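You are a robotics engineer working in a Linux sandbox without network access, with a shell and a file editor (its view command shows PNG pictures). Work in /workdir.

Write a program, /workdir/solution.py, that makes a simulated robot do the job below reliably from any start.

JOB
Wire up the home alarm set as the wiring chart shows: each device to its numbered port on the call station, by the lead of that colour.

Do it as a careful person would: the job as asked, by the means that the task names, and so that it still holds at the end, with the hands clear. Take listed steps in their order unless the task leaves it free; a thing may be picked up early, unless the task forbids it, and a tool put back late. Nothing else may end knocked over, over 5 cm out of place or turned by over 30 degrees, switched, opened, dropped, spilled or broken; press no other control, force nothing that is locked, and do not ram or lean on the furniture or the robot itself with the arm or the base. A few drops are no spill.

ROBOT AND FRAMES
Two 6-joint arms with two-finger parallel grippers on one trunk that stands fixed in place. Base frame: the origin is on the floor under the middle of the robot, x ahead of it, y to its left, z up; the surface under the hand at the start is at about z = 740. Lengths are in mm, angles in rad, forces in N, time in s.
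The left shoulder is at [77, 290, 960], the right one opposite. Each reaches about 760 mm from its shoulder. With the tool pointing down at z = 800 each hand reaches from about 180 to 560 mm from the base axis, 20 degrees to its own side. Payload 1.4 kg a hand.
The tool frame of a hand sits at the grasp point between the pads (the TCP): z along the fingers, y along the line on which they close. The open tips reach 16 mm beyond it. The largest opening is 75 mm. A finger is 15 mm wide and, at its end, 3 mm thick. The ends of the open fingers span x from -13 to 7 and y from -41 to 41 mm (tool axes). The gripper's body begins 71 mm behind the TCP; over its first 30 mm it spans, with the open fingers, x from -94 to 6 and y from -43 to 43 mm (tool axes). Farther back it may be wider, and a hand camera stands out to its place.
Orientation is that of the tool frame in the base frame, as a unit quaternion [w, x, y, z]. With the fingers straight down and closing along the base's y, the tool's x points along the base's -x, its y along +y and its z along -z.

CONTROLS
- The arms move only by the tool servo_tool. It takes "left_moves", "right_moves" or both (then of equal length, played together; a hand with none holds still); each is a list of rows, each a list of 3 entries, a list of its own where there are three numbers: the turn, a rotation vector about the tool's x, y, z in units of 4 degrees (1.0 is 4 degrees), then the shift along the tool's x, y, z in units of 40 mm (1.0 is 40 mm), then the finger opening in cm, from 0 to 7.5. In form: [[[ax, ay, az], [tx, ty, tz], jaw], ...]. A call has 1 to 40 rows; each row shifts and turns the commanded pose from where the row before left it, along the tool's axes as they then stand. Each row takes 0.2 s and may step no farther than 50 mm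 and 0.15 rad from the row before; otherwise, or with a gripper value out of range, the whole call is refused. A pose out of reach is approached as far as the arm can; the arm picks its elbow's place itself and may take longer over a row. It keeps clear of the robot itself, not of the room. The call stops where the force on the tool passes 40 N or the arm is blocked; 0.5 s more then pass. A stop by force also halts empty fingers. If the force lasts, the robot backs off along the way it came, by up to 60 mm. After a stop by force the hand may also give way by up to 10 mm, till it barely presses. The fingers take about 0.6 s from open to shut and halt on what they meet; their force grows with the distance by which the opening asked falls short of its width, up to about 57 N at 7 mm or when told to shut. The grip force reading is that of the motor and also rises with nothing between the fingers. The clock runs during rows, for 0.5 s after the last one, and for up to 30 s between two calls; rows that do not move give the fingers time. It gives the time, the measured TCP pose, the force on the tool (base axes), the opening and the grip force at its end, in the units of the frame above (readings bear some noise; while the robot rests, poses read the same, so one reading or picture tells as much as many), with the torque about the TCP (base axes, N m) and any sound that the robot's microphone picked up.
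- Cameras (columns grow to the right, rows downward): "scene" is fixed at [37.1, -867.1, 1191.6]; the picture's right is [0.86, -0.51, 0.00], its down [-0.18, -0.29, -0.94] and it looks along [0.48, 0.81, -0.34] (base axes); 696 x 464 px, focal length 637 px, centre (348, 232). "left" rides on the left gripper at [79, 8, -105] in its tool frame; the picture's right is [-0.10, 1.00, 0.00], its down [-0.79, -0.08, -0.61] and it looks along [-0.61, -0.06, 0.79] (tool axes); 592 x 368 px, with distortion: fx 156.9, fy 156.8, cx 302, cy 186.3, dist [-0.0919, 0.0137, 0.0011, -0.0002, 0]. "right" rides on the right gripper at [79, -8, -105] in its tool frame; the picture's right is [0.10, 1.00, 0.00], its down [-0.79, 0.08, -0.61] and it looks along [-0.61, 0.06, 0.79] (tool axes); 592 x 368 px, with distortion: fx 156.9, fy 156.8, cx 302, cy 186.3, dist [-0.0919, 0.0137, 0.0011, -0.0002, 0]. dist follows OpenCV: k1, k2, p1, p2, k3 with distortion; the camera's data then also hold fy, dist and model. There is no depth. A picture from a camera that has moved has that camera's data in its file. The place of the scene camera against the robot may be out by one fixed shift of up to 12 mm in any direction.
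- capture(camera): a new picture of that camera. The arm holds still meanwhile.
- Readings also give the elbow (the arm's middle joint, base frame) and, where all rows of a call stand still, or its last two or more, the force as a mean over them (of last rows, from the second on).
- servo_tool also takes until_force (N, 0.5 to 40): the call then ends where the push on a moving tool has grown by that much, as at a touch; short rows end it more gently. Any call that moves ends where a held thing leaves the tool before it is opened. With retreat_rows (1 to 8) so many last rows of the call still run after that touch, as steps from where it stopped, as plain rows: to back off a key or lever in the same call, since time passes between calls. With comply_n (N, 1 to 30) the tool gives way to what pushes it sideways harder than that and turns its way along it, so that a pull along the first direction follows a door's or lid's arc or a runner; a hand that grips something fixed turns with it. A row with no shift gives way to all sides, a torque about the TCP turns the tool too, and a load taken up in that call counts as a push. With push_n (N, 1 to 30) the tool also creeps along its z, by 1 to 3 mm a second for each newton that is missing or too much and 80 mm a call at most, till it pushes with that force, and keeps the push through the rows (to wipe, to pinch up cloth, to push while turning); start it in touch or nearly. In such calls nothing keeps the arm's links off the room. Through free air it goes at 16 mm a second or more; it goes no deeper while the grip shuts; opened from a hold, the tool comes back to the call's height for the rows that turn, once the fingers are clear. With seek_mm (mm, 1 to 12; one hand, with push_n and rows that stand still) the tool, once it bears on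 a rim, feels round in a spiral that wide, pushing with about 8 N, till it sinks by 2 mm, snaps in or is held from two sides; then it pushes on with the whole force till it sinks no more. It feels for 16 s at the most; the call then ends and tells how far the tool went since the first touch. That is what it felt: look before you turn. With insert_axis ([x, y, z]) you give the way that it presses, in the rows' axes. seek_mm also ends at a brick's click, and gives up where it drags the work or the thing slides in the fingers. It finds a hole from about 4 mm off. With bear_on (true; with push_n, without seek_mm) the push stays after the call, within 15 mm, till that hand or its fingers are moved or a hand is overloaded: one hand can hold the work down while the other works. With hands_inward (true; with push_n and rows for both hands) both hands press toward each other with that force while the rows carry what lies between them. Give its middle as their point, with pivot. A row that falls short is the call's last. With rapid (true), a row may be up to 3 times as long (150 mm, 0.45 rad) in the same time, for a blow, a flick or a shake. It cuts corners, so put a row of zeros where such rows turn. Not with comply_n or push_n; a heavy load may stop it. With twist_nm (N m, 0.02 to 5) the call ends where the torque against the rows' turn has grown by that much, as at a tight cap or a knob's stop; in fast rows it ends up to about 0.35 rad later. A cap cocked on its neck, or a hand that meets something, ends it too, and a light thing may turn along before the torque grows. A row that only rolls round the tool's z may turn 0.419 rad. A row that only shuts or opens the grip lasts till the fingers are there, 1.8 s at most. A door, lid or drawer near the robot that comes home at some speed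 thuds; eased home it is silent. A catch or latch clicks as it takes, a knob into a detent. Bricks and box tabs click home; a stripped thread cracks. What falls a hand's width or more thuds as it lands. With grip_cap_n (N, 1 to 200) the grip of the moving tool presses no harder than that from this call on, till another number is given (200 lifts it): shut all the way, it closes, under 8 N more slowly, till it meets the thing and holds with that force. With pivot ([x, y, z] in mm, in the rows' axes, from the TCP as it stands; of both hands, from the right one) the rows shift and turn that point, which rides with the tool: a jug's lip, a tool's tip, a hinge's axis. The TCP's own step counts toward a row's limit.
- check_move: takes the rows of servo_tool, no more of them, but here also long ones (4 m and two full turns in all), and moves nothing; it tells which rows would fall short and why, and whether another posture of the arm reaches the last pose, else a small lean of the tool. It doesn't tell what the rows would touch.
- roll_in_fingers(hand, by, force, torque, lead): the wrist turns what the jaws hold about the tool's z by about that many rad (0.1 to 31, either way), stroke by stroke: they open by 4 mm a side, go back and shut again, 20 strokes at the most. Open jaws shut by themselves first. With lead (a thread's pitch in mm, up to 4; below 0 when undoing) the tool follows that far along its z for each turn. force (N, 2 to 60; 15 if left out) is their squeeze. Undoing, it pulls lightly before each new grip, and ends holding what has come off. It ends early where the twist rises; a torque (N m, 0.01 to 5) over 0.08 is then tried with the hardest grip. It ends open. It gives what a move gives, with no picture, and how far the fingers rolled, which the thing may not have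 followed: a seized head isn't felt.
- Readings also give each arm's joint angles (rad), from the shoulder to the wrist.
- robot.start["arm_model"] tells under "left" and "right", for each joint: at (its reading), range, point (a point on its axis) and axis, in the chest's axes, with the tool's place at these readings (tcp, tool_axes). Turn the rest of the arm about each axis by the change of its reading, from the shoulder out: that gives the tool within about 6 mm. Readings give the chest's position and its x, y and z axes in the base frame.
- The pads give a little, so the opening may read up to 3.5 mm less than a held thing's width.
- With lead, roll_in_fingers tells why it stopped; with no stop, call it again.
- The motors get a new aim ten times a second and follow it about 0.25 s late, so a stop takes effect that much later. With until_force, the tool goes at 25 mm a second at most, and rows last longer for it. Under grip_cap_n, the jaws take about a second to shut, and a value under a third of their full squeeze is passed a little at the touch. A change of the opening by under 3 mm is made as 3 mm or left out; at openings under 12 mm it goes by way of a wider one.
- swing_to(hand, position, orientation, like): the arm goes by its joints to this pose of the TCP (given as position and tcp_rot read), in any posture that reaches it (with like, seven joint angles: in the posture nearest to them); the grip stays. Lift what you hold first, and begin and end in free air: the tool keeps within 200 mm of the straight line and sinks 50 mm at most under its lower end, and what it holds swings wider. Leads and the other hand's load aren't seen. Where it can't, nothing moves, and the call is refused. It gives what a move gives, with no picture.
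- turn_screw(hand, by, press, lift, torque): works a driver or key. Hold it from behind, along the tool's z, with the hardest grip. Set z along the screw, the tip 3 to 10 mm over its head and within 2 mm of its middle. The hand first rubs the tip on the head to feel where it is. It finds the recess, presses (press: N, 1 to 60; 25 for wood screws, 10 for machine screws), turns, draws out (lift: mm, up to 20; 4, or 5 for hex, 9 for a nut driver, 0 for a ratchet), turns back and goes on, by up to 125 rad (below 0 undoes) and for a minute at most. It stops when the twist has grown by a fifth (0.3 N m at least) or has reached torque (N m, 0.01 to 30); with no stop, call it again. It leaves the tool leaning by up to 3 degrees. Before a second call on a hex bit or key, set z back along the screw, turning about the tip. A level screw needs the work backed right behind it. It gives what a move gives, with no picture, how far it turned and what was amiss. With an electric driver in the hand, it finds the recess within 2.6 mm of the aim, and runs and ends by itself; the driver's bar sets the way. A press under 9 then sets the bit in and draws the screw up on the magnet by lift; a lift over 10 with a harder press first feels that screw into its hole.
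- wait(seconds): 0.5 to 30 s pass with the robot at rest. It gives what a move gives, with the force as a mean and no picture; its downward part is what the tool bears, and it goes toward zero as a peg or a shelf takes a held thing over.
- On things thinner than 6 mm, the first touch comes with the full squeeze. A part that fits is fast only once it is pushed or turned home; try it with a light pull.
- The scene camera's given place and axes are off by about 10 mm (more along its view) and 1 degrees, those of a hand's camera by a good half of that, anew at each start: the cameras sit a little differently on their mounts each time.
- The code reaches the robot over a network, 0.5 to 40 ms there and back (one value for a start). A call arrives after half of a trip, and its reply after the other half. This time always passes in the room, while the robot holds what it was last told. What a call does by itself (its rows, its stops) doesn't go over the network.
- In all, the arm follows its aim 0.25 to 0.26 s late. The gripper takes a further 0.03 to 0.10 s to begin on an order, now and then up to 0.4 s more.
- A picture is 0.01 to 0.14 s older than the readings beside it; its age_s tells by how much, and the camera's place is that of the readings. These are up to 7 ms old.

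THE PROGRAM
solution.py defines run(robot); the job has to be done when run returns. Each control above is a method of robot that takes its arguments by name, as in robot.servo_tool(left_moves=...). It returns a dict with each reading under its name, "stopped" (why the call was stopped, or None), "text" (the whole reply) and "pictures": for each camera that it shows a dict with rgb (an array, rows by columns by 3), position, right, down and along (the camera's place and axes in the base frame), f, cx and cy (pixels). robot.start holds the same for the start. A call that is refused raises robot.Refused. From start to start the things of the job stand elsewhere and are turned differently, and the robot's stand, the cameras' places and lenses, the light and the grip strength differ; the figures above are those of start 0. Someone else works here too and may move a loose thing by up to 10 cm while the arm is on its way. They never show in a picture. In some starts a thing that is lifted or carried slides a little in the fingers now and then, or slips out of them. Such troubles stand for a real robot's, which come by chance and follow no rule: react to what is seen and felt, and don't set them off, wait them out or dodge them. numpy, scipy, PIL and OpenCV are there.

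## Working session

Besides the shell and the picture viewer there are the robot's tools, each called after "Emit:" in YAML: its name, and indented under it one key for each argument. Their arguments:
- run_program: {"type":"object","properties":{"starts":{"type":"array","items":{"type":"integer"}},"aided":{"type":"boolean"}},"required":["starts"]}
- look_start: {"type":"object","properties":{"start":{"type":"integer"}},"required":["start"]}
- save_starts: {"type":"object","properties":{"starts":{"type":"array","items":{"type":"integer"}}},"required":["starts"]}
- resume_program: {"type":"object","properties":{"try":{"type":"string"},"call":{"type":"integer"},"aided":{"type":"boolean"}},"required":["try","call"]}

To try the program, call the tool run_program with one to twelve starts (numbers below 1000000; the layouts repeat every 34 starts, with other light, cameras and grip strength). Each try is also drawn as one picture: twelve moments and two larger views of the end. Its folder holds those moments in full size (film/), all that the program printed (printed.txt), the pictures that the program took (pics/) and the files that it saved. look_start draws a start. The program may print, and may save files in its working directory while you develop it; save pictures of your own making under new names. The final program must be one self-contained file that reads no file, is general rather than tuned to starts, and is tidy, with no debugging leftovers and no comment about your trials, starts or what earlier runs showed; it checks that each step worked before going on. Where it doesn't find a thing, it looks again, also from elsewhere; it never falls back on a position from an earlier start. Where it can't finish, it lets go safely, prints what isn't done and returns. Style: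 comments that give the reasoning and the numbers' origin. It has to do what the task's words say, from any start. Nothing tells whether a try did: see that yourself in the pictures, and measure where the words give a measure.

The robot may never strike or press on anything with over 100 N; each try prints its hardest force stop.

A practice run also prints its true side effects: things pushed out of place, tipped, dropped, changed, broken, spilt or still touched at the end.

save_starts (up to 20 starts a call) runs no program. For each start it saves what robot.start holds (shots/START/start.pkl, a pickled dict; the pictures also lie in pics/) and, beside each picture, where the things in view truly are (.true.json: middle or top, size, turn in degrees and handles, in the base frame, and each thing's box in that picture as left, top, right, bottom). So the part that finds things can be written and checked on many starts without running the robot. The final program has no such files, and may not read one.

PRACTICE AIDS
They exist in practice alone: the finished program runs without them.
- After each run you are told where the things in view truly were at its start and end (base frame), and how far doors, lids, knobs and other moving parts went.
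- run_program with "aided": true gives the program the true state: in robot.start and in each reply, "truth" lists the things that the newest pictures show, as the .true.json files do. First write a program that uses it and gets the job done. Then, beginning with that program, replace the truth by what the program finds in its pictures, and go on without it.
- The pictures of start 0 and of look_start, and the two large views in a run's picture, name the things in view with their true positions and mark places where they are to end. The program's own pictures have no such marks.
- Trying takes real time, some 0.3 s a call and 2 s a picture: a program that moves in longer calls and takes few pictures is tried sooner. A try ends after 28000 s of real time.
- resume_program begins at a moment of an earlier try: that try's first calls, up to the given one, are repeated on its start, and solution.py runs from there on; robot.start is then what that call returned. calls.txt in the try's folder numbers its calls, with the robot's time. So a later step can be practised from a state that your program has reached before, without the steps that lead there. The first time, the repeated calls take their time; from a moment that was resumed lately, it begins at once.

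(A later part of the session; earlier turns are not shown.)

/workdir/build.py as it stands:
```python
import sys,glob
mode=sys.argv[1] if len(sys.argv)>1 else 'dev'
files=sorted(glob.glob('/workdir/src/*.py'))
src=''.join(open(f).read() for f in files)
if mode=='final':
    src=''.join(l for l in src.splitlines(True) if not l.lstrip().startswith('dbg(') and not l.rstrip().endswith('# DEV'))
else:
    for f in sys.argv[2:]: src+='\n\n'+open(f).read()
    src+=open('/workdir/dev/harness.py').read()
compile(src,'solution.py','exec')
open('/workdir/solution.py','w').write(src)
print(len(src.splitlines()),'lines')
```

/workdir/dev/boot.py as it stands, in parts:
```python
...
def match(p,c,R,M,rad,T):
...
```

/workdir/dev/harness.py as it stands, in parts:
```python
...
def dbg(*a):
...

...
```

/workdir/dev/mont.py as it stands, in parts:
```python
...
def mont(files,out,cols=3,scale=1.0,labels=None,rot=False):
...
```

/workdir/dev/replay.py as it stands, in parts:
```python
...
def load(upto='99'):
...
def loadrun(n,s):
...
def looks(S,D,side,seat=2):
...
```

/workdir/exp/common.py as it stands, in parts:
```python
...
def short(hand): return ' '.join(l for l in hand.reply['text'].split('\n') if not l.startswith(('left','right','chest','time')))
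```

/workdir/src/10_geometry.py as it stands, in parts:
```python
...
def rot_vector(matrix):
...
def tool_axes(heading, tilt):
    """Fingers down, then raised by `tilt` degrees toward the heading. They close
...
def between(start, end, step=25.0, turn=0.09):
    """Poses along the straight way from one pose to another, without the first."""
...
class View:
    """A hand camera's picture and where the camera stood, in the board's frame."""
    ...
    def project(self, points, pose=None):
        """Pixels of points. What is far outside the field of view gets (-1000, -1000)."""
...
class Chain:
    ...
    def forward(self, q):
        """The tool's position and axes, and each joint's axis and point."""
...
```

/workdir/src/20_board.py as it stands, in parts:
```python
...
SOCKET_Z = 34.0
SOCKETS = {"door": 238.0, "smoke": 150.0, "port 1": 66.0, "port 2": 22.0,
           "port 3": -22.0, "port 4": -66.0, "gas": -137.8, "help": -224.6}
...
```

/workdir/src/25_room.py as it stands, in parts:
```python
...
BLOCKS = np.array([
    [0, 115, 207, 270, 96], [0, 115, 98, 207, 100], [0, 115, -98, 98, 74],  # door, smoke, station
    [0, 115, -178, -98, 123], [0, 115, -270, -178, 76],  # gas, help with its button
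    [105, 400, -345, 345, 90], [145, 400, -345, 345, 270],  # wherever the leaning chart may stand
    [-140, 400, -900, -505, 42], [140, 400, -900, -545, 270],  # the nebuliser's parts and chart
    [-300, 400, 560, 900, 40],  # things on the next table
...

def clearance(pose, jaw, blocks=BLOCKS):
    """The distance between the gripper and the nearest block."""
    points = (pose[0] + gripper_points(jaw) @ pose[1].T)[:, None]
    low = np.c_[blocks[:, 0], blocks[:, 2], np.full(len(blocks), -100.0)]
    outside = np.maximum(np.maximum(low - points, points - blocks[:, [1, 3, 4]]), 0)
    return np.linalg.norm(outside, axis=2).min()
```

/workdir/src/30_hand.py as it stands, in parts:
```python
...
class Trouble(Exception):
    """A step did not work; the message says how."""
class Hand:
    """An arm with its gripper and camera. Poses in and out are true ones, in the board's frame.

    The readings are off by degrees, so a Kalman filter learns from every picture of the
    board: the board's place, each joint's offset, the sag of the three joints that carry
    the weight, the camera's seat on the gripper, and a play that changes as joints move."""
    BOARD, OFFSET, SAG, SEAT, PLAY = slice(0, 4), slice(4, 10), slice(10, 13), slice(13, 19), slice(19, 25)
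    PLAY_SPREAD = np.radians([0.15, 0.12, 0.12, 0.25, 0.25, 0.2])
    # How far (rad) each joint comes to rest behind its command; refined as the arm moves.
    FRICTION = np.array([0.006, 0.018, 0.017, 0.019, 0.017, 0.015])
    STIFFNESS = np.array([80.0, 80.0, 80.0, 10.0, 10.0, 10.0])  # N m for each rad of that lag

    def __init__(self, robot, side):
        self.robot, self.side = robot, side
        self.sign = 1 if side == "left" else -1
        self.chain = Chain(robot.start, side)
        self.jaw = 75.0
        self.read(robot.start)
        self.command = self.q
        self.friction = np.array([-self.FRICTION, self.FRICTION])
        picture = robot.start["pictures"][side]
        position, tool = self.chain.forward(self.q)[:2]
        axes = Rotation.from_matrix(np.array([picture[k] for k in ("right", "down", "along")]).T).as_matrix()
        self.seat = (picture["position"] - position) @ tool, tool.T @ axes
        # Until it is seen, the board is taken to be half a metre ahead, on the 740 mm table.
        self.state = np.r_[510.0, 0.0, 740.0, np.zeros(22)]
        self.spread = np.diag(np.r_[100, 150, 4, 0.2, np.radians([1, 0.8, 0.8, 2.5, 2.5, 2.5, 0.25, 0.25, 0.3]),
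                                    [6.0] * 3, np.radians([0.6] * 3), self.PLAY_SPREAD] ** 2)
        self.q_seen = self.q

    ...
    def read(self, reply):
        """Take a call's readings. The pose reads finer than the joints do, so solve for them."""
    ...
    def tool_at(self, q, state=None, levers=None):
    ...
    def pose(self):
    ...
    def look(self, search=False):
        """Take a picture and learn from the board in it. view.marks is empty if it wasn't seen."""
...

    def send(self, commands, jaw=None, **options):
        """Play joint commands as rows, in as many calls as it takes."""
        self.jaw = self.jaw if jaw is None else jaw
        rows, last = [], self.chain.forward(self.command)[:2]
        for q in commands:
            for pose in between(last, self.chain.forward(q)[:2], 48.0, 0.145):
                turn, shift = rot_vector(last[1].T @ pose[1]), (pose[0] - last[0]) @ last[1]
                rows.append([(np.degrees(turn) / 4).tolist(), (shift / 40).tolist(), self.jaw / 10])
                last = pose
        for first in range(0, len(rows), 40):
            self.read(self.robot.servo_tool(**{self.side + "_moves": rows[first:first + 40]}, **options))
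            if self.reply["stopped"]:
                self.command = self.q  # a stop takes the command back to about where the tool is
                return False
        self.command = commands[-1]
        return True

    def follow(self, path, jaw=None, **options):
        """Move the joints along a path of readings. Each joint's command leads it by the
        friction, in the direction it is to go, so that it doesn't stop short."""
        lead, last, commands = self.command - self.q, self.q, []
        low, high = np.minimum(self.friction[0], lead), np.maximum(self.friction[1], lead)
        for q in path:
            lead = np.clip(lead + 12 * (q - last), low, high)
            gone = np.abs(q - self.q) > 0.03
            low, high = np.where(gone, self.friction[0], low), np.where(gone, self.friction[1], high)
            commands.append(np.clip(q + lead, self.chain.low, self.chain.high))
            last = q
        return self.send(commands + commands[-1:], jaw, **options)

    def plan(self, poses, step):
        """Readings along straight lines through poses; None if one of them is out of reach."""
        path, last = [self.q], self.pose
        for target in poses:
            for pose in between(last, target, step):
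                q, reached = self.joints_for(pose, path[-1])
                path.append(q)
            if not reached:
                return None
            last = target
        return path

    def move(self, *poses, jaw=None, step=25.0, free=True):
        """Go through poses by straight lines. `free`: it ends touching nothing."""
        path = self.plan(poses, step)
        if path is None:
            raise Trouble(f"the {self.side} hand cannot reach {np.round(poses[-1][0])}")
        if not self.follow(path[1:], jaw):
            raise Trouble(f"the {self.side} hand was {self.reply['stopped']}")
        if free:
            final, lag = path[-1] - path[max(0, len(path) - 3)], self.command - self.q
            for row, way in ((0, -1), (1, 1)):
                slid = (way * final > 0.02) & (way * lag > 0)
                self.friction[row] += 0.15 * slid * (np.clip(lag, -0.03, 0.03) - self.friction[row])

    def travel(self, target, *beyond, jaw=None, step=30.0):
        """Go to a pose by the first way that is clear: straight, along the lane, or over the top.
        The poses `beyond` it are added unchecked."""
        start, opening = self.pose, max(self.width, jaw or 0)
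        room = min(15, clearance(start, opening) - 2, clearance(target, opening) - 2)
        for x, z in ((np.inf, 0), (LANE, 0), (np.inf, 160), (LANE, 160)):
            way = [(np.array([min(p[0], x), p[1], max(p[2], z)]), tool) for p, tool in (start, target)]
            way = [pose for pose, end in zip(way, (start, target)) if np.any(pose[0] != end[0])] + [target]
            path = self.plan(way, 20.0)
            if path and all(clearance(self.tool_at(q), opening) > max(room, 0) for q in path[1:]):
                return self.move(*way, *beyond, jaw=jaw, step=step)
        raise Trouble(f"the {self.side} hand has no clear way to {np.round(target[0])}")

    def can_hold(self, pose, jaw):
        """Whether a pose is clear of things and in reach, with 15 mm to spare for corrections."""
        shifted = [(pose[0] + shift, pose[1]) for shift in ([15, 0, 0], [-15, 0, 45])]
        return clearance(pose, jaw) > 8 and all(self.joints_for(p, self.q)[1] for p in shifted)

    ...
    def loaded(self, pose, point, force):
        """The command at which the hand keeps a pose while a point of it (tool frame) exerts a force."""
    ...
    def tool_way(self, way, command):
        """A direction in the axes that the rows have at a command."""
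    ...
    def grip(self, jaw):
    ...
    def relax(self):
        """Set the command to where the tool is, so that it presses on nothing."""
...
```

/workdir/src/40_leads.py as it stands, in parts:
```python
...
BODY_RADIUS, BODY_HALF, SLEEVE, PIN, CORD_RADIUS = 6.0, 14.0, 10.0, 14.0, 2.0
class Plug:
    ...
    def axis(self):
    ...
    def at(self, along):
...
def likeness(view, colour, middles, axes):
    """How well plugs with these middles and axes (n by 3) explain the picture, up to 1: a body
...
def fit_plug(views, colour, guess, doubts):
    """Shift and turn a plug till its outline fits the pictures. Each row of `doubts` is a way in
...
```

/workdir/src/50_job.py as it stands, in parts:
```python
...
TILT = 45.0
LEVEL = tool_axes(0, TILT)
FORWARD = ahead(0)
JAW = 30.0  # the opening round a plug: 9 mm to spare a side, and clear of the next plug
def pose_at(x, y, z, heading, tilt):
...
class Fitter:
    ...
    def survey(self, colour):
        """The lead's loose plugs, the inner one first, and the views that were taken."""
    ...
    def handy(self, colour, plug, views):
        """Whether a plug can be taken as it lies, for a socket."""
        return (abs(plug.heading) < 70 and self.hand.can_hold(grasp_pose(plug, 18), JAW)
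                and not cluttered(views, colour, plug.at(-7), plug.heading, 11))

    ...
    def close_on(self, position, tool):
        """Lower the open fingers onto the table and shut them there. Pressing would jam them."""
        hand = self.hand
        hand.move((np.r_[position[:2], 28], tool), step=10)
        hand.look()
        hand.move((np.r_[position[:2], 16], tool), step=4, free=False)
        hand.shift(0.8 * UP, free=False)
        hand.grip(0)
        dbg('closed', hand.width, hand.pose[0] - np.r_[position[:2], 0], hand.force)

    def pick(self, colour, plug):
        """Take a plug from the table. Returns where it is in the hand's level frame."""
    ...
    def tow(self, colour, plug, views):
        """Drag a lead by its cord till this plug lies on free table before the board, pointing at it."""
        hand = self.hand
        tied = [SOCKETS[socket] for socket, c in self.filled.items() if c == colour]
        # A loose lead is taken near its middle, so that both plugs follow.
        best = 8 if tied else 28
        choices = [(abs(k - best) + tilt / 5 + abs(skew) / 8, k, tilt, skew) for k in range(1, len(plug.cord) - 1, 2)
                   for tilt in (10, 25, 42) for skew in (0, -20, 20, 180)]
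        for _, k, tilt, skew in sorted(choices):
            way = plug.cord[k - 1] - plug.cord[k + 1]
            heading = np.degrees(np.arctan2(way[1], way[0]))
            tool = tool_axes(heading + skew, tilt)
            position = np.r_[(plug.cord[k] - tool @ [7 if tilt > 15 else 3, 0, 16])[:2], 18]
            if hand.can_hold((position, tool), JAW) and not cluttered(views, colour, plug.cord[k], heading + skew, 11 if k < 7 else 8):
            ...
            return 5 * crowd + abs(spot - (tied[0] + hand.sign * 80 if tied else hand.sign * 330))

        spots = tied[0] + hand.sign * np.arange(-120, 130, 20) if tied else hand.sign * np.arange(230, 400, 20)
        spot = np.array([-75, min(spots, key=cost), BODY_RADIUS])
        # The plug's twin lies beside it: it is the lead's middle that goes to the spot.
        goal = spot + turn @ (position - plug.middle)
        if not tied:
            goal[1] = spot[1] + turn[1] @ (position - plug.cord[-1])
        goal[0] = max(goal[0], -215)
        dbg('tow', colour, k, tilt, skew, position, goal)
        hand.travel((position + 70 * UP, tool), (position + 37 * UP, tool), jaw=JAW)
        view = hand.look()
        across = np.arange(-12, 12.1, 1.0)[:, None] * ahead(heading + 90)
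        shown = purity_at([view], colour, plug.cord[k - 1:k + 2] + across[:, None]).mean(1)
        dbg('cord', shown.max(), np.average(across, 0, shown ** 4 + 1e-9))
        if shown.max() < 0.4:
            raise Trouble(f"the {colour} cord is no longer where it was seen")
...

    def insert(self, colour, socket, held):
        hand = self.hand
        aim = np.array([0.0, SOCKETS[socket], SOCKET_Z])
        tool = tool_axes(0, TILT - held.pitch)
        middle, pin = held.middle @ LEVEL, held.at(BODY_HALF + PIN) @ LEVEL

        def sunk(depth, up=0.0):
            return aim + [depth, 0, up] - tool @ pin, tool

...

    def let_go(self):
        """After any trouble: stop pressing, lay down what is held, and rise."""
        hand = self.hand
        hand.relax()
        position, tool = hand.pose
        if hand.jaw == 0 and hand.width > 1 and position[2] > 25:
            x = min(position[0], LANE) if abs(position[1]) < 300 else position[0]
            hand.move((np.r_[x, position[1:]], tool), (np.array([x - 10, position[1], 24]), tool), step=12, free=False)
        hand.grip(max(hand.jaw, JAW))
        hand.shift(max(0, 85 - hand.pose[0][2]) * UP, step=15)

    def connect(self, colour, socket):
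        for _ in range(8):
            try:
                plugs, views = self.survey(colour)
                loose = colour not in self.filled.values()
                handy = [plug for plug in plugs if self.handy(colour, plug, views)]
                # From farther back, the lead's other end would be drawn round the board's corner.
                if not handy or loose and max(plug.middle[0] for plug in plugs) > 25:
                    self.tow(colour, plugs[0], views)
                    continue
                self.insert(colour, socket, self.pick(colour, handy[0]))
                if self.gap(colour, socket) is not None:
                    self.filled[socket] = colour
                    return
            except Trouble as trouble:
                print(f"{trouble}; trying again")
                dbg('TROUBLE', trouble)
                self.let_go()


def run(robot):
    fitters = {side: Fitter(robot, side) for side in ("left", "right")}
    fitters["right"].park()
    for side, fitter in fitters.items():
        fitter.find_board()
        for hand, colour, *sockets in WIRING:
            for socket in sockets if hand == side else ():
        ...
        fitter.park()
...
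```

View /workdir/view/m.png

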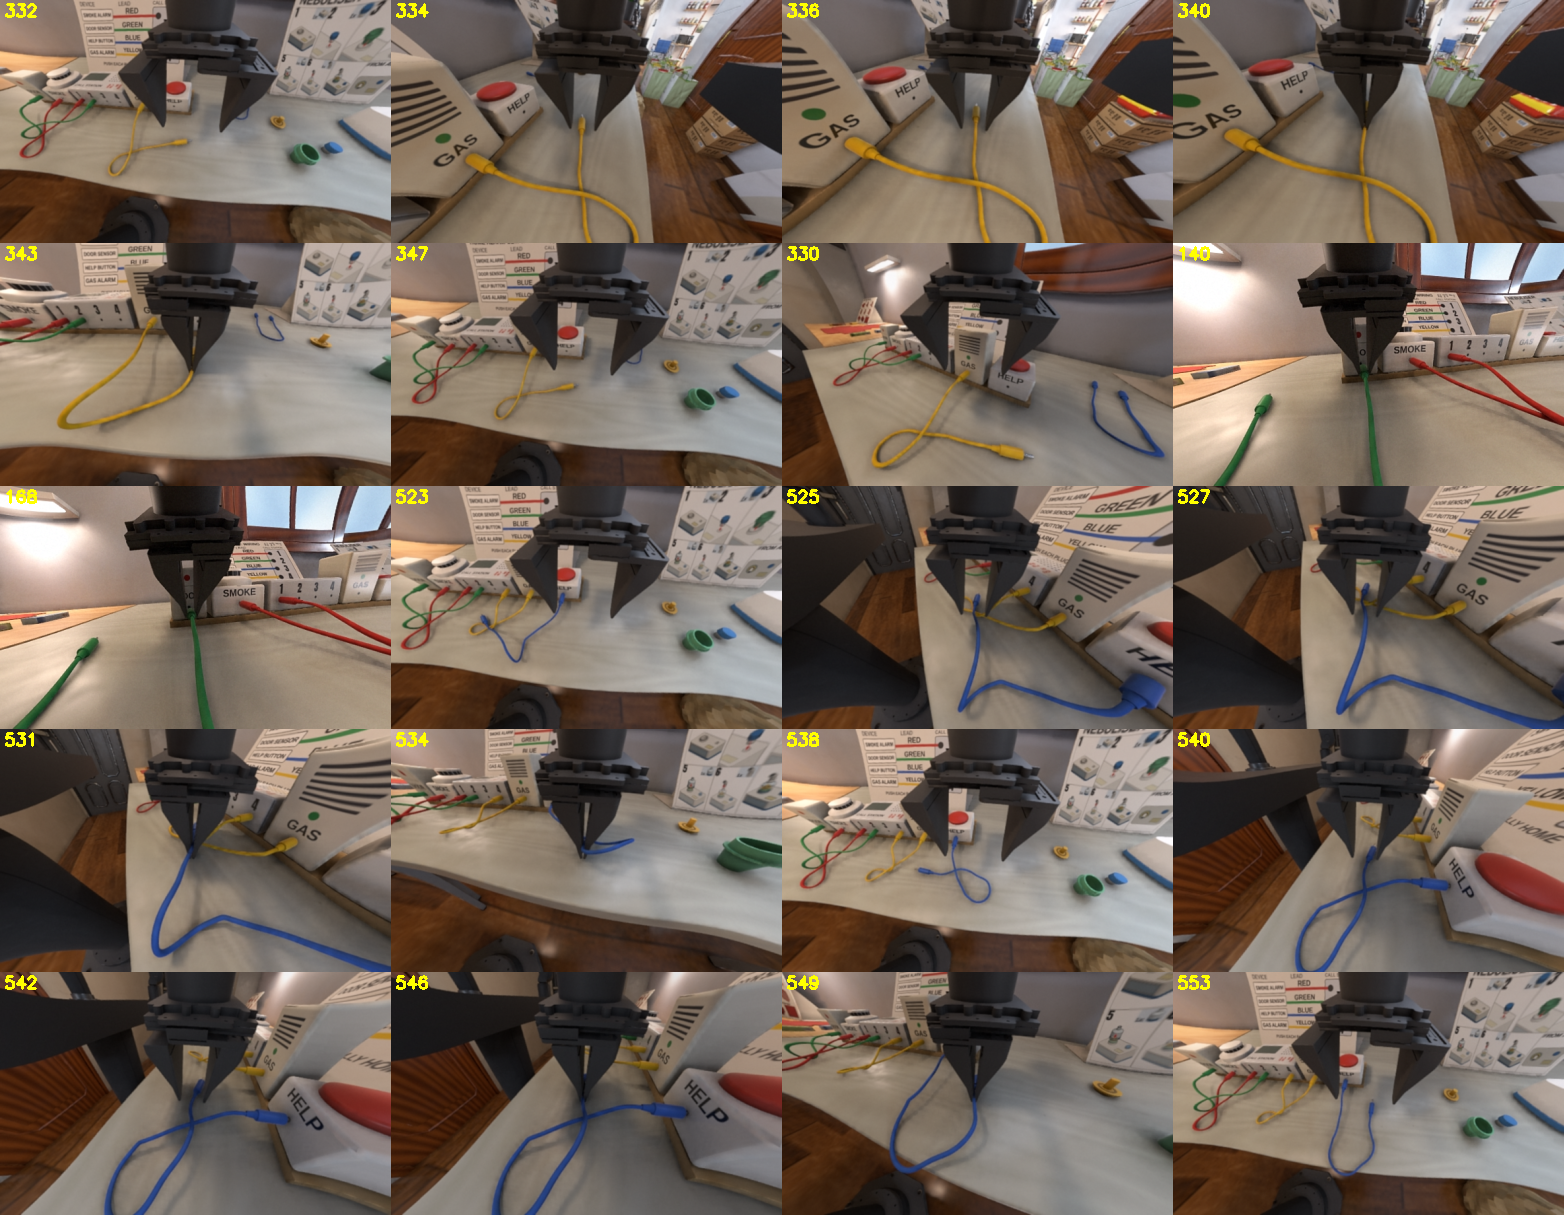

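```bash
cd /workdir && python - <<'E'
import pickle
D=pickle.load(open('runs/014_start0/log.pkl','rb'))
r=D['log'][78]['r'];print([k for k in r if not k.startswith(('left_','right_'))], r['stopped'])
E
cat > dev/t_gap.py <<'E'
import sys;sys.path.insert(0,'dev')
from replay import *
from mont import mont
import re
S=load();ALL=pickle.load(open('dev/ALL.pkl','rb'))
COL={s:c for h,c,*ss in S.WIRING for s in ss}
def collect(n,s):
    D=loadrun(n,s);G={int(m[1]):m[2] for m in re.finditer(r'\[(\d+)\] gap (port \d|\w+)',open('runs/%03d_start%d/dbg.txt'%(n,s)).read())};O=[]
    B=ALL[s%34][0]
    for side in('left','right'):
        for H,v in looks(S,D,side):
            if v.e['num'] in G:
                so=G[v.e['num']];T=[t['centre'] for t in v.e['r']['truth'] if t['name']==COL[so]+' plug' and abs(t['centre'][1]-B[1]-S.SOCKETS[so])<4 and t['centre'][2]>770]
                O.append((s,so,dict(rgb=np.uint8(v.rgb),focal=v.focal,centre=v.centre,dist=v.dist,pose=v.pose),B[0]-12-T[0][0] if T else None))
    return O
if __name__=='__main__':
    O=[o for a in sys.argv[1:] for o in collect(*map(int,a.split(':')))]
    pickle.dump(O,open('dev/GAP.pkl','wb'))
E
python dev/t_gap.py 14:0 14:2
cat > dev/t_gap2.py <<'E'
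import sys;sys.path.insert(0,'dev')
from replay import *
from mont import mont
S=load();COL={s:c for h,c,*ss in S.WIRING for s in ss};ims=[];L=[]
def mk(d):
    v=S.View.__new__(S.View);v.__dict__.update(d);v.rgb=np.float32(v.rgb);v.tints={};return v
for s,so,d,g in pickle.load(open('dev/GAP.pkl','rb')):
    v=mk(d);y=S.SOCKETS[so];p0=S.Plug([-17,y,34],0);ac=np.cross(p0.middle-v.pose[0],[1,0,0]);ac/=np.linalg.norm(ac)
    p=S.fit_plug([v],COL[so],p0,[[6,0,0,0,0],[*ac,0,0]]);sc=S.likeness(v,COL[so],p.middle[None],p.axis[None])[0]
    print(s,so,g,round(-14-p.middle[0],1),round((p.middle-p0.middle)@ac,1),round(float(sc),2))
    c=np.rint(v.project(p0.middle)).astype(int);im=cv2.resize(np.uint8(v.rgb)[c[1]-25:c[1]+25,c[0]-25:c[0]+25,::-1],None,fx=3.6,fy=3.6,interpolation=cv2.INTER_CUBIC)
    ims.append(im[::-1,::-1].copy());L.append(g)
mont(ims[:32],'view/m.png',8,1.0,L)
E
python dev/t_gap2.py
```

```text
['stopped', 'text', 'time', 'left hand out of reach, approached as far as the arm can', "left joints allow a turn about the tool's z of", 'chest position', 'chest axes', 'truth', 'pictures'] None
0 smoke 0.0 0.0 0.2 0.9
0 port 1 0.0 0.1 0.1 0.94
0 door 5.0 5.0 -1.6 0.8
0 port 2 5.0 4.2 -1.6 0.79
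0 gas 0.0 0.7 0.0 0.95
0 port 4 0.0 1.0 0.5 1.0
0 help 0.0 0.6 0.6 1.0
0 port 3 0.0 0.4 0.6 1.0
2 smoke 7.0 5.4 -2.9 0.92
2 port 1 0.0 -0.9 0.1 0.95
2 door 0.0 -0.4 -1.5 0.83
2 port 2 0.0 -2.0 -0.9 0.83
2 gas 0.0 0.6 0.2 0.96
2 port 4 0.0 1.6 0.2 1.0
2 help 5.0 5.6 0.2 1.0
2 port 3 0.0 -0.7 -0.1 0.97
```

View /workdir/view/m.png

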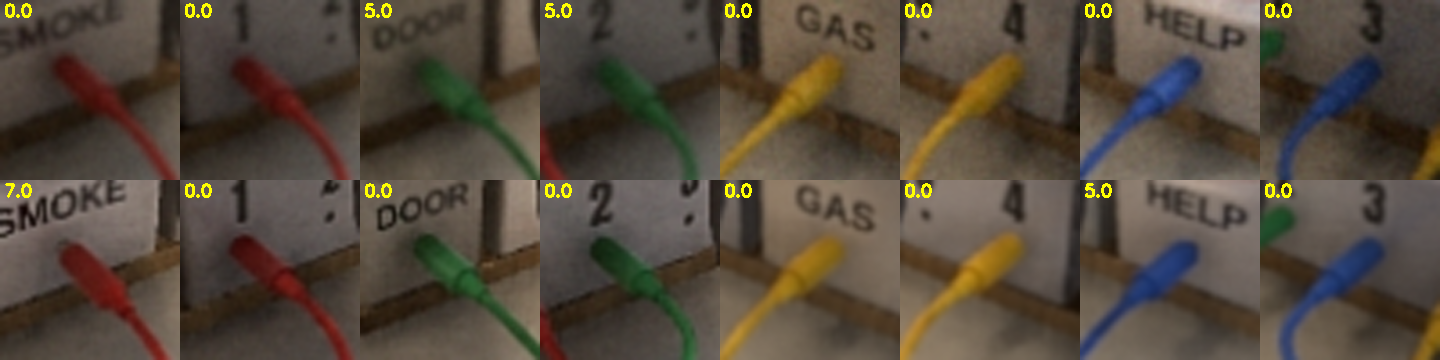

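```bash
cd /workdir && python - <<'E'
p='/workdir/src/30_hand.py';s=open(p).read()
a=s.index('    # How far (rad) each joint');b=s.index('    STIFFNESS')
s=s[:a]+'''    # How far (rad) friction keeps each joint behind its command, read off slow moves to and fro.
    FRICTION = np.array([0.0085, 0.021, 0.017, 0.02, 0.0135, 0.015])
'''+s[b:]
s=s.replace('''        self.friction = np.array([-self.FRICTION, self.FRICTION])
''','''        self.lead, self.touching = np.zeros(6), False
        self.blocks = BLOCKS
''')
a=s.index('    def send(self');b=s.index('    def plan(self')
s=s[:a]+'''    def send(self, commands, jaw=None, **options):
        """Play joint commands as rows, in as many calls as it takes. False if a call was stopped."""
        self.jaw = self.jaw if jaw is None else jaw
        rows, last = [], self.chain.forward(self.command)[:2]
        for q in commands:
            for pose in between(last, self.chain.forward(q)[:2], 48.0, 0.145):
                turn, shift = rot_vector(last[1].T @ pose[1]), (pose[0] - last[0]) @ last[1]
                rows.append([(np.degrees(turn) / 4).tolist(), (shift / 40).tolist(), self.jaw / 10])
                last = pose
            self.lead = np.clip(self.lead + q - self.command, -self.FRICTION, self.FRICTION)
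            self.command = q
        fell_short = False
        for first in range(0, len(rows), 40):
            self.read(self.robot.servo_tool(**{self.side + "_moves": rows[first:first + 40]}, **options))
            fell_short |= "out of reach" in self.reply["text"]
            if self.reply["stopped"]:
                self.command, self.lead = self.q, np.zeros(6)  # a stop takes the command back to the tool
                return False
        if fell_short:
            self.relax()  # the robot's command is no longer the one reckoned here
        return True

    def follow(self, path, jaw=None):
        """Move the joints along a path of readings. Each joint's command leads it by the friction,
        in the direction it is to go, so that it doesn't stop short. What else lies between command
        and reading is kept over short ways, unless it comes from touching something."""
        rest = np.clip(self.command - self.q - self.lead, -0.012, 0.012) * (not self.touching)
        lead, last, commands = self.lead, self.q, []
        for q in path:
            lead = np.clip(lead + 12 * (q - last), -self.FRICTION, self.FRICTION)
            fading = np.exp(-np.abs(q - self.q).max() / 0.6)
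            commands.append(np.clip(q + lead + fading * rest, self.chain.low, self.chain.high))
            last = q
        return self.send(commands + commands[-1:], jaw)

'''+s[b:]
a=s.index('    def move(self');b=s.index('    def travel(self')
s=s[:a]+'''    def move(self, *poses, jaw=None, step=25.0, touching=False):
        """Go through poses by straight lines. `touching`: it may end against something."""
        path = self.plan(poses, step)
        if path is None:
            raise Trouble(f"the {self.side} hand cannot reach {np.round(poses[-1][0])}")
        arrived, self.touching = self.follow(path[1:], jaw), touching
        if not arrived or np.linalg.norm(self.pose[0] - poses[-1][0]) > 30:
            raise Trouble(f"the {self.side} hand did not get to its place ({self.reply['stopped']})")

'''+s[b:]
s=s.replace("room = min(15, clearance(start, opening) - 2, clearance(target, opening) - 2)","room = max(0, min(17, *(clearance(pose, opening, self.blocks) for pose in (start, target))) - 2)")
s=s.replace("clearance(self.tool_at(q), opening) > max(room, 0)","clearance(self.tool_at(q), opening, self.blocks) > room")
s=s.replace("clearance(pose, jaw) > 8","clearance(pose, jaw, self.blocks) > 8")
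s=s.replace('''        self.command = self.q
        self.read(self.robot.swing_to''','''        self.command, self.lead = self.q, np.zeros(6)
        self.read(self.robot.swing_to''')
open(p,'w').write(s)
p='/workdir/src/25_room.py';s=open(p).read()
s=s.replace("def clearance(pose, jaw, blocks=BLOCKS):","def clearance(pose, jaw, blocks):")
open(p,'w').write(s)
p='/workdir/src/50_job.py';s=open(p).read()
s=s.replace("free=False","touching=True")
s=s.replace("abs(plug.heading) < 70 and ","abs(plug.heading) < 100 and ")
s=s.replace("best = 8 if tied else 28","best = 8 if tied else 25")
s=s.replace("goal[0] = max(goal[0], -215)","goal[0] = max(goal[0], -215, 285 - hand.state[0])  # nearer, the arm would meet the robot's trunk")
a=s.index('    def insert(self');b=s.index('    def let_go(self')
s=s[:a]+'''    def sunk(self, socket, held, depth, up=0.0):
        """The pose at which the held plug is level, with its pin that deep in a socket."""
        tool = tool_axes(0, TILT - held.pitch)
        return np.array([depth, SOCKETS[socket], SOCKET_Z + up]) - tool @ (held.at(BODY_HALF + PIN) @ LEVEL), tool

    def tip(self, socket, held):
        position, tool = self.hand.pose
        return position + tool @ (held.at(BODY_HALF + PIN) @ LEVEL) - [0, SOCKETS[socket], SOCKET_Z]

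    def pressing(self, socket, held, depth, force):
        return self.hand.loaded(self.sunk(socket, held, depth), held.middle @ LEVEL, force * FORWARD)

    def enter(self, colour, socket, held):
        """Bring the pin into a socket, up to its catch."""
        hand = self.hand
        hand.travel(self.sunk(socket, held, -45, 45), self.sunk(socket, held, -22, 2), step=22)
        # The soft wrist lets a pin that meets the face slide down it, so it is aimed a little high.
        for up, steps in ((1.5, (-14, -8, -3)), (4, (-7, -3)), (-1, (-7, -3))):
            for depth in steps:
                hand.look()
                dbg('tip', self.tip(socket, held), hand.width)
                hand.move(self.sunk(socket, held, depth, up), step=3)
                dbg('tip  ctl', self.tip(socket, held) - [depth, 0, up])
            hand.look()
            dbg('tip', self.tip(socket, held))
            hand.move(self.sunk(socket, held, 6, up), step=2.5, touching=True)
            dbg('tip', self.tip(socket, held), hand.force)
            commands = [self.pressing(socket, held, 6 + force / 4, force) for force in (2, 4, 6, 8, 10, 12)]
            hand.send(list(np.repeat(commands, 2, 0)))
            dbg('tip', self.tip(socket, held), hand.force)
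            # Under 12 N the readings show about 3 mm that the pin has not gone; the catch is 7 mm in.
            if self.tip(socket, held)[0] > 6:
                return
            dbg('MISS')
            hand.relax()
            hand.move(self.sunk(socket, held, -12, up), step=5)
        raise Trouble(f"the {colour} plug does not go into the {socket} socket")

    def push_home(self, socket, held):
        """Push, harder each time, till the plug snaps in; then let it go."""
        hand = self.hand
        for force in (22, 24.5, 27):
            command = self.pressing(socket, held, 11, force)
            ramp = list(np.linspace(hand.command, command, 6)[1:])
            hand.send(ramp + [command] * 8, push_n=force, bear_on=True, insert_axis=hand.tool_way(FORWARD, command))
            snapped = "snap" in hand.reply.get("heard", "")
            dbg('pushed', force, self.tip(socket, held), hand.force, snapped)
            hand.relax()
            dbg('relaxed', self.tip(socket, held), hand.force)
            if snapped:
                break
        hand.grip(JAW)
        hand.shift([-15, 0, 45], step=12)

    def regrip(self, socket, gap):
        """Take hold of a plug that stands proud of its socket."""
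        hand, held = self.hand, Plug([13, 0, -12.5], 0)
        hand.travel(self.sunk(socket, held, PIN - gap - 15, 45), self.sunk(socket, held, PIN - gap - 5, 15), jaw=JAW)
        hand.look()
        hand.move(self.sunk(socket, held, PIN - gap), step=4)
        hand.grip(0)
        if not 8 < hand.width < 13:
            raise Trouble(f"the fingers missed the plug in the {socket} socket")
        return held

    def gap(self, colour, socket):
        """How much bare pin shows between a plug and its socket; None if no plug is there."""
        y = SOCKETS[socket]
        self.hand.travel(pose_at(-60, y + 45 * self.hand.sign, 95, -25 * self.hand.sign, 25), jaw=75)
        view = self.hand.look()
        guess = Plug([-BODY_HALF - 3, y, SOCKET_Z], 0)
        across = np.cross(guess.middle - view.pose[0], FORWARD)
        plug = fit_plug([view], colour, guess, [[6, 0, 0, 0, 0], [*across / np.linalg.norm(across), 0, 0]])
        score = likeness(view, colour, plug.middle[None], plug.axis[None])[0]
        dbg('gap', socket, plug.middle - [-BODY_HALF, y, SOCKET_Z], score, len(view.marks))
        return -BODY_HALF - plug.middle[0] if score > 0.35 else None

'''+s[b:]
a=s.index('    def connect(self');b=s.index('def run(')
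s=s[:a]+'''    def fetch(self, colour):
        """Take one of a lead's loose plugs, towing the lead first if it lies badly."""
        for _ in range(4):
            plugs, views = self.survey(colour)
            handy = [plug for plug in plugs if self.handy(colour, plug, views)]
            # From farther back, the lead's other end would be drawn round the board's corner.
            if handy and (colour in self.filled.values() or max(plug.middle[0] for plug in plugs) < 25):
                return self.pick(colour, handy[0])
            self.tow(colour, plugs[0], views)
        raise Trouble(f"the {colour} lead does not come to lie where a plug can be taken")

    def connect(self, colour, socket):
        """See to it that a plug of this colour is fully home in the socket."""
        tried = socket in self.filled
        for _ in range(8):
            try:
                gap = self.gap(colour, socket) if tried else None
                self.filled.pop(socket, None)
                if gap is not None:
                    self.filled[socket] = colour
                self.hand.blocks = np.vstack([BLOCKS, *([-40, 0, SOCKETS[s] - 7, SOCKETS[s] + 7, 41] for s in self.filled)])
                if gap is None:
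                    held, tried = self.fetch(colour), True
                    self.enter(colour, socket, held)
                elif gap > 2.8:
                    held = self.regrip(socket, gap)
                else:
                    return True
                self.push_home(socket, held)
            except Trouble as trouble:
                print(f"{trouble}; trying again")
                dbg('TROUBLE', trouble)
                self.let_go()
        return False


'''+s[b:]
open(p,'w').write(s)
E
cat > dev/sum.py <<'E'
import sys,glob,re,pickle;import numpy as np
ALL=pickle.load(open('/workdir/dev/ALL.pkl','rb'))
n=int(sys.argv[1]);C=[];T=[]
for d in sorted(glob.glob('/workdir/runs/%03d_*'%n),key=lambda d:int(d.split('start')[1])):
    try:t=open(d+'/dbg.txt').read()
    except: print(d,'no dbg');continue
    ev=[]
    for l in t.splitlines():
        m=re.match(r'\[(\d+)\]\s+(.*)',l)
        if not m: ev.append(l[-150:]);continue
        k,b=m.groups()
        if b.startswith('tow'): ev.append(f'{k}:tow {b.split()[1][0]}')
        elif b.startswith('MISS'): ev.append(f'{k}:MISS')
        elif b.startswith('TROUBLE'): ev.append(f'{k}:<{b[8:]}>')
        elif b.startswith('pushed'): ev.append('S' if b.endswith('True') else f'{k}:nosnap')
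        elif b.startswith('gap'):
            g=-float(b.split('[')[1].split()[0])
            if g>2 or float(b.split(']')[1].split()[0])<0.6: ev.append(f'{k}:gap{g:.1f}/{b.split("]")[1].split()[0]}')
        elif b.startswith('!') and 'None' not in b[:22]: ev.append(f'{k}:stop({"blocked" if "blocked" in b else "force" if "force" in b else b[:90]})')
        elif b.startswith('!') and 'thud' in b: ev.append(f'{k}:thud')
        elif b.startswith('tip  ctl'): C.append([float(x) for x in b.split('[')[1].strip(' ]').split()])
        elif b.startswith('cpu'): ev.append(f'({k} calls)')
    print(d.split('start')[1]+':',*ev)
if C: C=np.array(C);print('ctl mean',C.mean(0).round(1),'sd',C.std(0).round(1),'max',np.abs(C).max(0))
E
python build.py dev
```

```text
1061 lines
```

Emit:
run_program:
  starts: [2,4,8,10,19,21]
  aided: true

```text
start 2: the program ran to its end; ended at 393 s after 309 calls; force stops 0; side effects: none; picture: runs/016_start2/film.png
truly, at the start (base frame, mm): green lead middle [514.0, 317.0, 743.0]; green plug middle [618.0, 349.0, 746.0], turned -86.0 degrees; green plug middle [621.0, 297.0, 746.0], turned -86.0 degrees; red lead middle [372.0, 275.0, 743.0]; red plug middle [472.0, 318.0, 746.0], turned -80.0 degrees; red plug middle [481.0, 267.0, 746.0], turned -80.0 degrees; yellow lead middle [392.0, -420.0, 743.0]; yellow plug middle [485.0, -364.0, 746.0], turned -73.0 degrees; yellow plug middle [500.0, -414.0, 746.0], turned -73.0 degrees; blue lead middle [546.0, -480.0, 743.0]; blue plug middle [654.0, -493.0, 746.0], turned -111.0 degrees; blue plug middle [635.0, -541.0, 746.0], turned -111.0 degrees; chestnut bar middle [495.0, 630.0, 748.0], turned -2.0 degrees
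truly, at the end (base frame, mm): green lead middle [385.0, 81.0, 766.0]; green plug middle [463.0, -28.0, 774.0], turned -90.0 degrees; green plug middle [463.0, 188.0, 774.0], turned -90.0 degrees; red lead middle [368.0, 61.0, 758.0]; red plug middle [463.0, 16.0, 774.0], turned -90.0 degrees; red plug middle [463.0, 100.0, 774.0], turned -90.0 degrees; yellow lead middle [384.0, -117.0, 756.0]; yellow plug middle [463.0, -116.0, 774.0], turned -90.0 degrees; yellow plug middle [463.0, -188.0, 774.0], turned -90.0 degrees; blue lead middle [385.0, -173.0, 766.0]; blue plug middle [463.0, -275.0, 774.0], turned -90.0 degrees; blue plug middle [463.0, -72.0, 774.0], turned -90.0 degrees; medicine cup middle [370.0, -590.0, 760.0], turned -90.0 degrees; mist baffle middle [475.0, -580.0, 754.0], turned -90.0 degrees; air filter middle [395.0, -690.0, 754.0], turned -90.0 degrees; chestnut bar middle [495.0, 630.0, 748.0], turned -2.0 degrees
filled: [4, 4]

start 4: the program ran to its end; ended at 441 s after 359 calls; force stops 0; side effects: none; picture: runs/016_start4/film.png
truly, at the start (base frame, mm): green lead middle [573.0, 373.0, 745.0]; green plug middle [666.0, 407.0, 746.0], turned -70.0 degrees; green plug middle [684.0, 358.0, 746.0], turned -70.0 degrees; red lead middle [513.0, 378.0, 743.0]; red plug middle [616.0, 344.0, 746.0], turned -122.0 degrees; red plug middle [589.0, 300.0, 746.0], turned -122.0 degrees; yellow lead middle [273.0, -361.0, 741.0]; yellow plug middle [375.0, -323.0, 746.0], turned -83.0 degrees; yellow plug middle [381.0, -375.0, 746.0], turned -83.0 degrees; blue lead middle [558.0, -307.0, 743.0]; blue plug middle [669.0, -324.0, 746.0], turned -126.0 degrees; blue plug middle [639.0, -366.0, 746.0], turned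 -126.0 degrees; chestnut bar middle [495.0, 680.0, 748.0], turned -2.0 degrees
truly, at the end (base frame, mm): green lead middle [386.0, 131.0, 775.0]; green plug middle [463.0, 22.0, 774.0], turned -90.0 degrees; green plug middle [463.0, 238.0, 774.0], turned -90.0 degrees; red lead middle [352.0, 205.0, 749.0]; red plug middle [423.0, 321.0, 746.0], turned -42.0 degrees; red plug middle [463.0, 150.0, 774.0], turned -90.0 degrees; yellow lead middle [366.0, -100.0, 758.0]; yellow plug middle [463.0, -138.0, 774.0], turned -90.0 degrees; yellow plug middle [463.0, -66.0, 774.0], turned -90.0 degrees; blue lead middle [558.0, -307.0, 743.0]; blue plug middle [669.0, -324.0, 746.0], turned -126.0 degrees; blue plug middle [639.0, -366.0, 746.0], turned -126.0 degrees; medicine cup middle [370.0, -540.0, 760.0], turned -90.0 degrees; mist baffle middle [475.0, -530.0, 754.0], turned -90.0 degrees; air filter middle [395.0, -640.0, 754.0], turned -90.0 degrees; chestnut bar middle [495.0, 680.0, 748.0], turned -2.0 degrees
the red plug is no longer where it was seen; trying again
the red plug is no longer where it was seen; trying again
the red plug is no longer where it was seen; trying again
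the red plug is no longer where it was seen; trying again
the red plug is no longer where it was seen; trying again
the red plug is no longer where it was seen; trying again
the red plug is no longer where it was seen; trying again
the red plug is no longer where it was seen; trying again
the blue lead cannot be taken anywhere; trying again
the blue lead cannot be taken anywhere; trying again
the blue lead cannot be taken anywhere; trying again
the blue lead cannot be taken anywhere; trying again
the blue lead cannot be taken anywhere; trying again
the blue lead cannot be taken anywhere; trying again
the blue lead cannot be taken anywhere; trying again
the blue lead cannot be taken anywhere; trying again
the blue lead cannot be taken anywhere; trying again
the blue lead cannot be taken anywhere; trying again
the blue lead cannot be taken anywhere; trying again
the blue lead cannot be taken anywhere; trying again
the blue lead cannot be taken anywhere; trying again
the blue lead cannot be taken anywhere; trying again
the blue lead cannot be taken anywhere; trying again
the blue lead cannot be taken anywhere; trying again
filled: [3, 2]

start 8: the program ran to its end; ended at 398 s after 304 calls; force stops 0; side effects: none; picture: runs/016_start8/film.png
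truly, at the start (base frame, mm): green lead middle [599.0, 405.0, 747.0]; green plug middle [666.0, 488.0, 746.0], turned -52.0 degrees; green plug middle [698.0, 447.0, 746.0], turned -52.0 degrees; red lead middle [457.0, 420.0, 743.0]; yellow lead middle [518.0, -281.0, 743.0]; yellow plug middle [624.0, -259.0, 746.0], turned -92.0 degrees; yellow plug middle [623.0, -311.0, 746.0], turned -92.0 degrees; blue lead middle [526.0, -392.0, 743.0]; blue plug middle [631.0, -363.0, 746.0], turned -89.0 degrees; blue plug middle [632.0, -415.0, 746.0], turned -89.0 degrees; medicine cup middle [370.0, -490.0, 760.0], turned -90.0 degrees; air filter middle [395.0, -590.0, 754.0], turned -90.0 degrees; mist baffle middle [475.0, -480.0, 754.0], turned -90.0 degrees; chestnut bar middle [495.0, 730.0, 748.0], turned -2.0 degrees
truly, at the end (base frame, mm): green lead middle [384.0, 180.0, 768.0]; green plug middle [463.0, 72.0, 774.0], turned -90.0 degrees; green plug middle [463.0, 288.0, 774.0], turned -90.0 degrees; red lead middle [368.0, 157.0, 758.0]; red plug middle [463.0, 116.0, 774.0], turned -90.0 degrees; red plug middle [463.0, 200.0, 774.0], turned -90.0 degrees; yellow lead middle [366.0, -53.0, 758.0]; yellow plug middle [463.0, -88.0, 774.0], turned -90.0 degrees; yellow plug middle [463.0, -16.0, 774.0], turned -90.0 degrees; blue lead middle [384.0, -74.0, 766.0]; blue plug middle [463.0, -175.0, 774.0], turned -90.0 degrees; blue plug middle [463.0, 28.0, 774.0], turned -90.0 degrees; medicine cup middle [370.0, -490.0, 760.0], turned -90.0 degrees; mist baffle middle [475.0, -480.0, 754.0], turned -90.0 degrees; air filter middle [395.0, -590.0, 754.0], turned -90.0 degrees
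filled: [4, 4]

start 10: the program ran to its end; ended at 470 s after 376 calls; force stops 0; side effects: none; picture: runs/016_start10/film.png
truly, at the start (base frame, mm): green lead middle [493.0, 485.0, 743.0]; green plug middle [598.0, 455.0, 746.0], turned -120.0 degrees; green plug middle [572.0, 410.0, 746.0], turned -120.0 degrees; red lead middle [369.0, 388.0, 743.0]; red plug middle [477.0, 403.0, 746.0], turned -96.0 degrees; red plug middle [472.0, 351.0, 746.0], turned -96.0 degrees; yellow lead middle [468.0, -312.0, 743.0]; yellow plug middle [558.0, -251.0, 746.0], turned -69.0 degrees; yellow plug middle [577.0, -300.0, 746.0], turned -69.0 degrees; blue lead middle [602.0, -297.0, 743.0]; blue plug middle [674.0, -217.0, 746.0], turned -90.0 degrees; blue plug middle [674.0, -269.0, 746.0], turned -90.0 degrees; medicine cup middle [370.0, -490.0, 760.0], turned -90.0 degrees; air filter middle [395.0, -590.0, 754.0], turned -90.0 degrees; mist baffle middle [475.0, -480.0, 754.0], turned -90.0 degrees
truly, at the end (base frame, mm): green lead middle [382.0, 182.0, 766.0]; green plug middle [463.0, 72.0, 774.0], turned -90.0 degrees; green plug middle [463.0, 288.0, 774.0], turned -90.0 degrees; red lead middle [365.0, 190.0, 749.0]; red plug middle [463.0, 200.0, 774.0], turned -90.0 degrees; red plug middle [415.0, 287.0, 746.0], turned -24.0 degrees; yellow lead middle [366.0, -52.0, 759.0]; yellow plug middle [463.0, -88.0, 774.0], turned -90.0 degrees; yellow plug middle [463.0, -16.0, 774.0], turned -90.0 degrees; blue lead middle [385.0, -199.0, 750.0]; blue plug middle [467.0, -205.0, 746.0], turned -163.0 degrees; blue plug middle [463.0, -175.0, 774.0], turned -90.0 degrees; medicine cup middle [370.0, -490.0, 760.0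], turned -90.0 degrees; mist baffle middle [475.0, -480.0, 754.0], turned -90.0 degrees; air filter middle [395.0, -590.0, 754.0], turned -90.0 degrees
the red plug is no longer where it was seen; trying again
the red plug is no longer where it was seen; trying again
the red plug is no longer where it was seen; trying again
the red plug is no longer where it was seen; trying again
the red plug is no longer where it was seen; trying again
the red plug is no longer where it was seen; trying again
the red plug is no longer where it was seen; trying again
the red plug is no longer where it was seen; trying again
the blue lead cannot be taken anywhere; trying again
the blue lead cannot be taken anywhere; trying again
the blue lead cannot be taken anywhere; trying again
the blue lead cannot be taken anywhere; trying again
the blue lead cannot be taken anywhere; trying again
the blue lead cannot be taken anywhere; trying again
the blue lead cannot be taken anywhere; trying again
the blue lead cannot be taken anywhere; trying again
filled: [3, 3]

start 19: the program ran to its end; ended at 206 s after 153 calls; force stops 0; side effects: alarm green lead is still touched; picture: runs/016_start19/film.png
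truly, at the start (base frame, mm): green lead middle [581.0, 283.0, 743.0]; green plug middle [656.0, 309.0, 746.0], turned -51.0 degrees; green plug middle [689.0, 269.0, 746.0], turned -51.0 degrees; red lead middle [320.0, 243.0, 743.0]; red plug middle [426.0, 272.0, 746.0], turned -89.0 degrees; red plug middle [427.0, 220.0, 746.0], turned -89.0 degrees; yellow lead middle [271.0, -250.0, 741.0]; yellow plug middle [377.0, -273.0, 746.0], turned -115.0 degrees; yellow plug middle [355.0, -320.0, 746.0], turned -115.0 degrees; blue lead middle [611.0, -366.0, 743.0]; chestnut bar middle [495.0, 680.0, 748.0], turned -2.0 degrees; wiring chart middle [728.0, -114.0, 873.0], turned -82.0 degrees
truly, at the end (base frame, mm): green lead middle [437.0, 301.0, 779.0]; green plug middle [461.0, 241.0, 776.0], turned -99.0 degrees; green plug middle [473.0, 281.0, 746.0], turned -20.0 degrees; red lead middle [367.0, 109.0, 759.0]; red plug middle [463.0, 66.0, 774.0], turned -90.0 degrees; red plug middle [463.0, 150.0, 774.0], turned -90.0 degrees; yellow lead middle [271.0, -250.0, 741.0]; yellow plug middle [377.0, -273.0, 746.0], turned -115.0 degrees; yellow plug middle [355.0, -320.0, 746.0], turned -115.0 degrees; blue lead middle [611.0, -366.0, 743.0]; medicine cup middle [370.0, -540.0, 760.0], turned -90.0 degrees; mist baffle middle [475.0, -530.0, 754.0], turned -90.0 degrees; air filter middle [395.0, -640.0, 754.0], turned -90.0 degrees; balm box middle [620.0, 680.0, 749.0], turned 2.0 degrees
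the left hand has no clear way to [-161.  327.   48.]; trying again
the left hand has no clear way to [-161.  327.   48.]; trying again
the left hand did not get to its place (None); trying again
CRASH <run_path>.Trouble: the left hand did not get to its place (None)

start 21: the program ran to its end; ended at 518 s after 437 calls; force stops 0; side effects: none; picture: runs/016_start21/film.png
truly, at the start (base frame, mm): green lead middle [609.0, 305.0, 743.0]; green plug middle [714.0, 321.0, 746.0], turned -91.0 degrees; green plug middle [713.0, 269.0, 746.0], turned -91.0 degrees; red lead middle [406.0, 391.0, 743.0]; red plug middle [511.0, 363.0, 746.0], turned -119.0 degrees; red plug middle [486.0, 317.0, 746.0], turned -119.0 degrees; yellow lead middle [297.0, -344.0, 742.0]; yellow plug middle [395.0, -296.0, 746.0], turned -78.0 degrees; yellow plug middle [406.0, -347.0, 746.0], turned -78.0 degrees; blue lead middle [452.0, -419.0, 743.0]; blue plug middle [552.0, -376.0, 746.0], turned -81.0 degrees; blue plug middle [561.0, -427.0, 746.0], turned -81.0 degrees; chestnut bar middle [495.0, 680.0, 748.0], turned -2.0 degrees
truly, at the end (base frame, mm): green lead middle [609.0, 305.0, 743.0]; green plug middle [714.0, 321.0, 746.0], turned -91.0 degrees; green plug middle [713.0, 269.0, 746.0], turned -91.0 degrees; red lead middle [367.0, 109.0, 759.0]; red plug middle [463.0, 66.0, 774.0], turned -90.0 degrees; red plug middle [463.0, 150.0, 774.0], turned -90.0 degrees; yellow lead middle [366.0, -99.0, 758.0]; yellow plug middle [463.0, -138.0, 774.0], turned -90.0 degrees; yellow plug middle [463.0, -66.0, 774.0], turned -90.0 degrees; blue lead middle [383.0, -124.0, 766.0]; blue plug middle [463.0, -225.0, 774.0], turned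 -90.0 degrees; blue plug middle [463.0, -22.0, 774.0], turned -90.0 degrees; medicine cup middle [370.0, -540.0, 760.0], turned -90.0 degrees; mist baffle middle [475.0, -530.0, 754.0], turned -90.0 degrees; air filter middle [395.0, -640.0, 754.0], turned -90.0 degrees; chestnut bar middle [495.0, 680.0, 748.0], turned -2.0 degrees
the green lead cannot be taken anywhere; trying again
the green lead cannot be taken anywhere; trying again
the green lead cannot be taken anywhere; trying again
the green lead cannot be taken anywhere; trying again
the green lead cannot be taken anywhere; trying again
the green lead cannot be taken anywhere; trying again
the green lead cannot be taken anywhere; trying again
the green lead cannot be taken anywhere; trying again
the green lead cannot be taken anywhere; trying again
the green lead cannot be taken anywhere; trying again
the green lead cannot be taken anywhere; trying again
the green lead cannot be taken anywhere; trying again
the green lead cannot be taken anywhere; trying again
the green lead cannot be taken anywhere; trying again
the green lead cannot be taken anywhere; trying again
the green lead cannot be taken anywhere; trying again
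filled: [2, 4]
```

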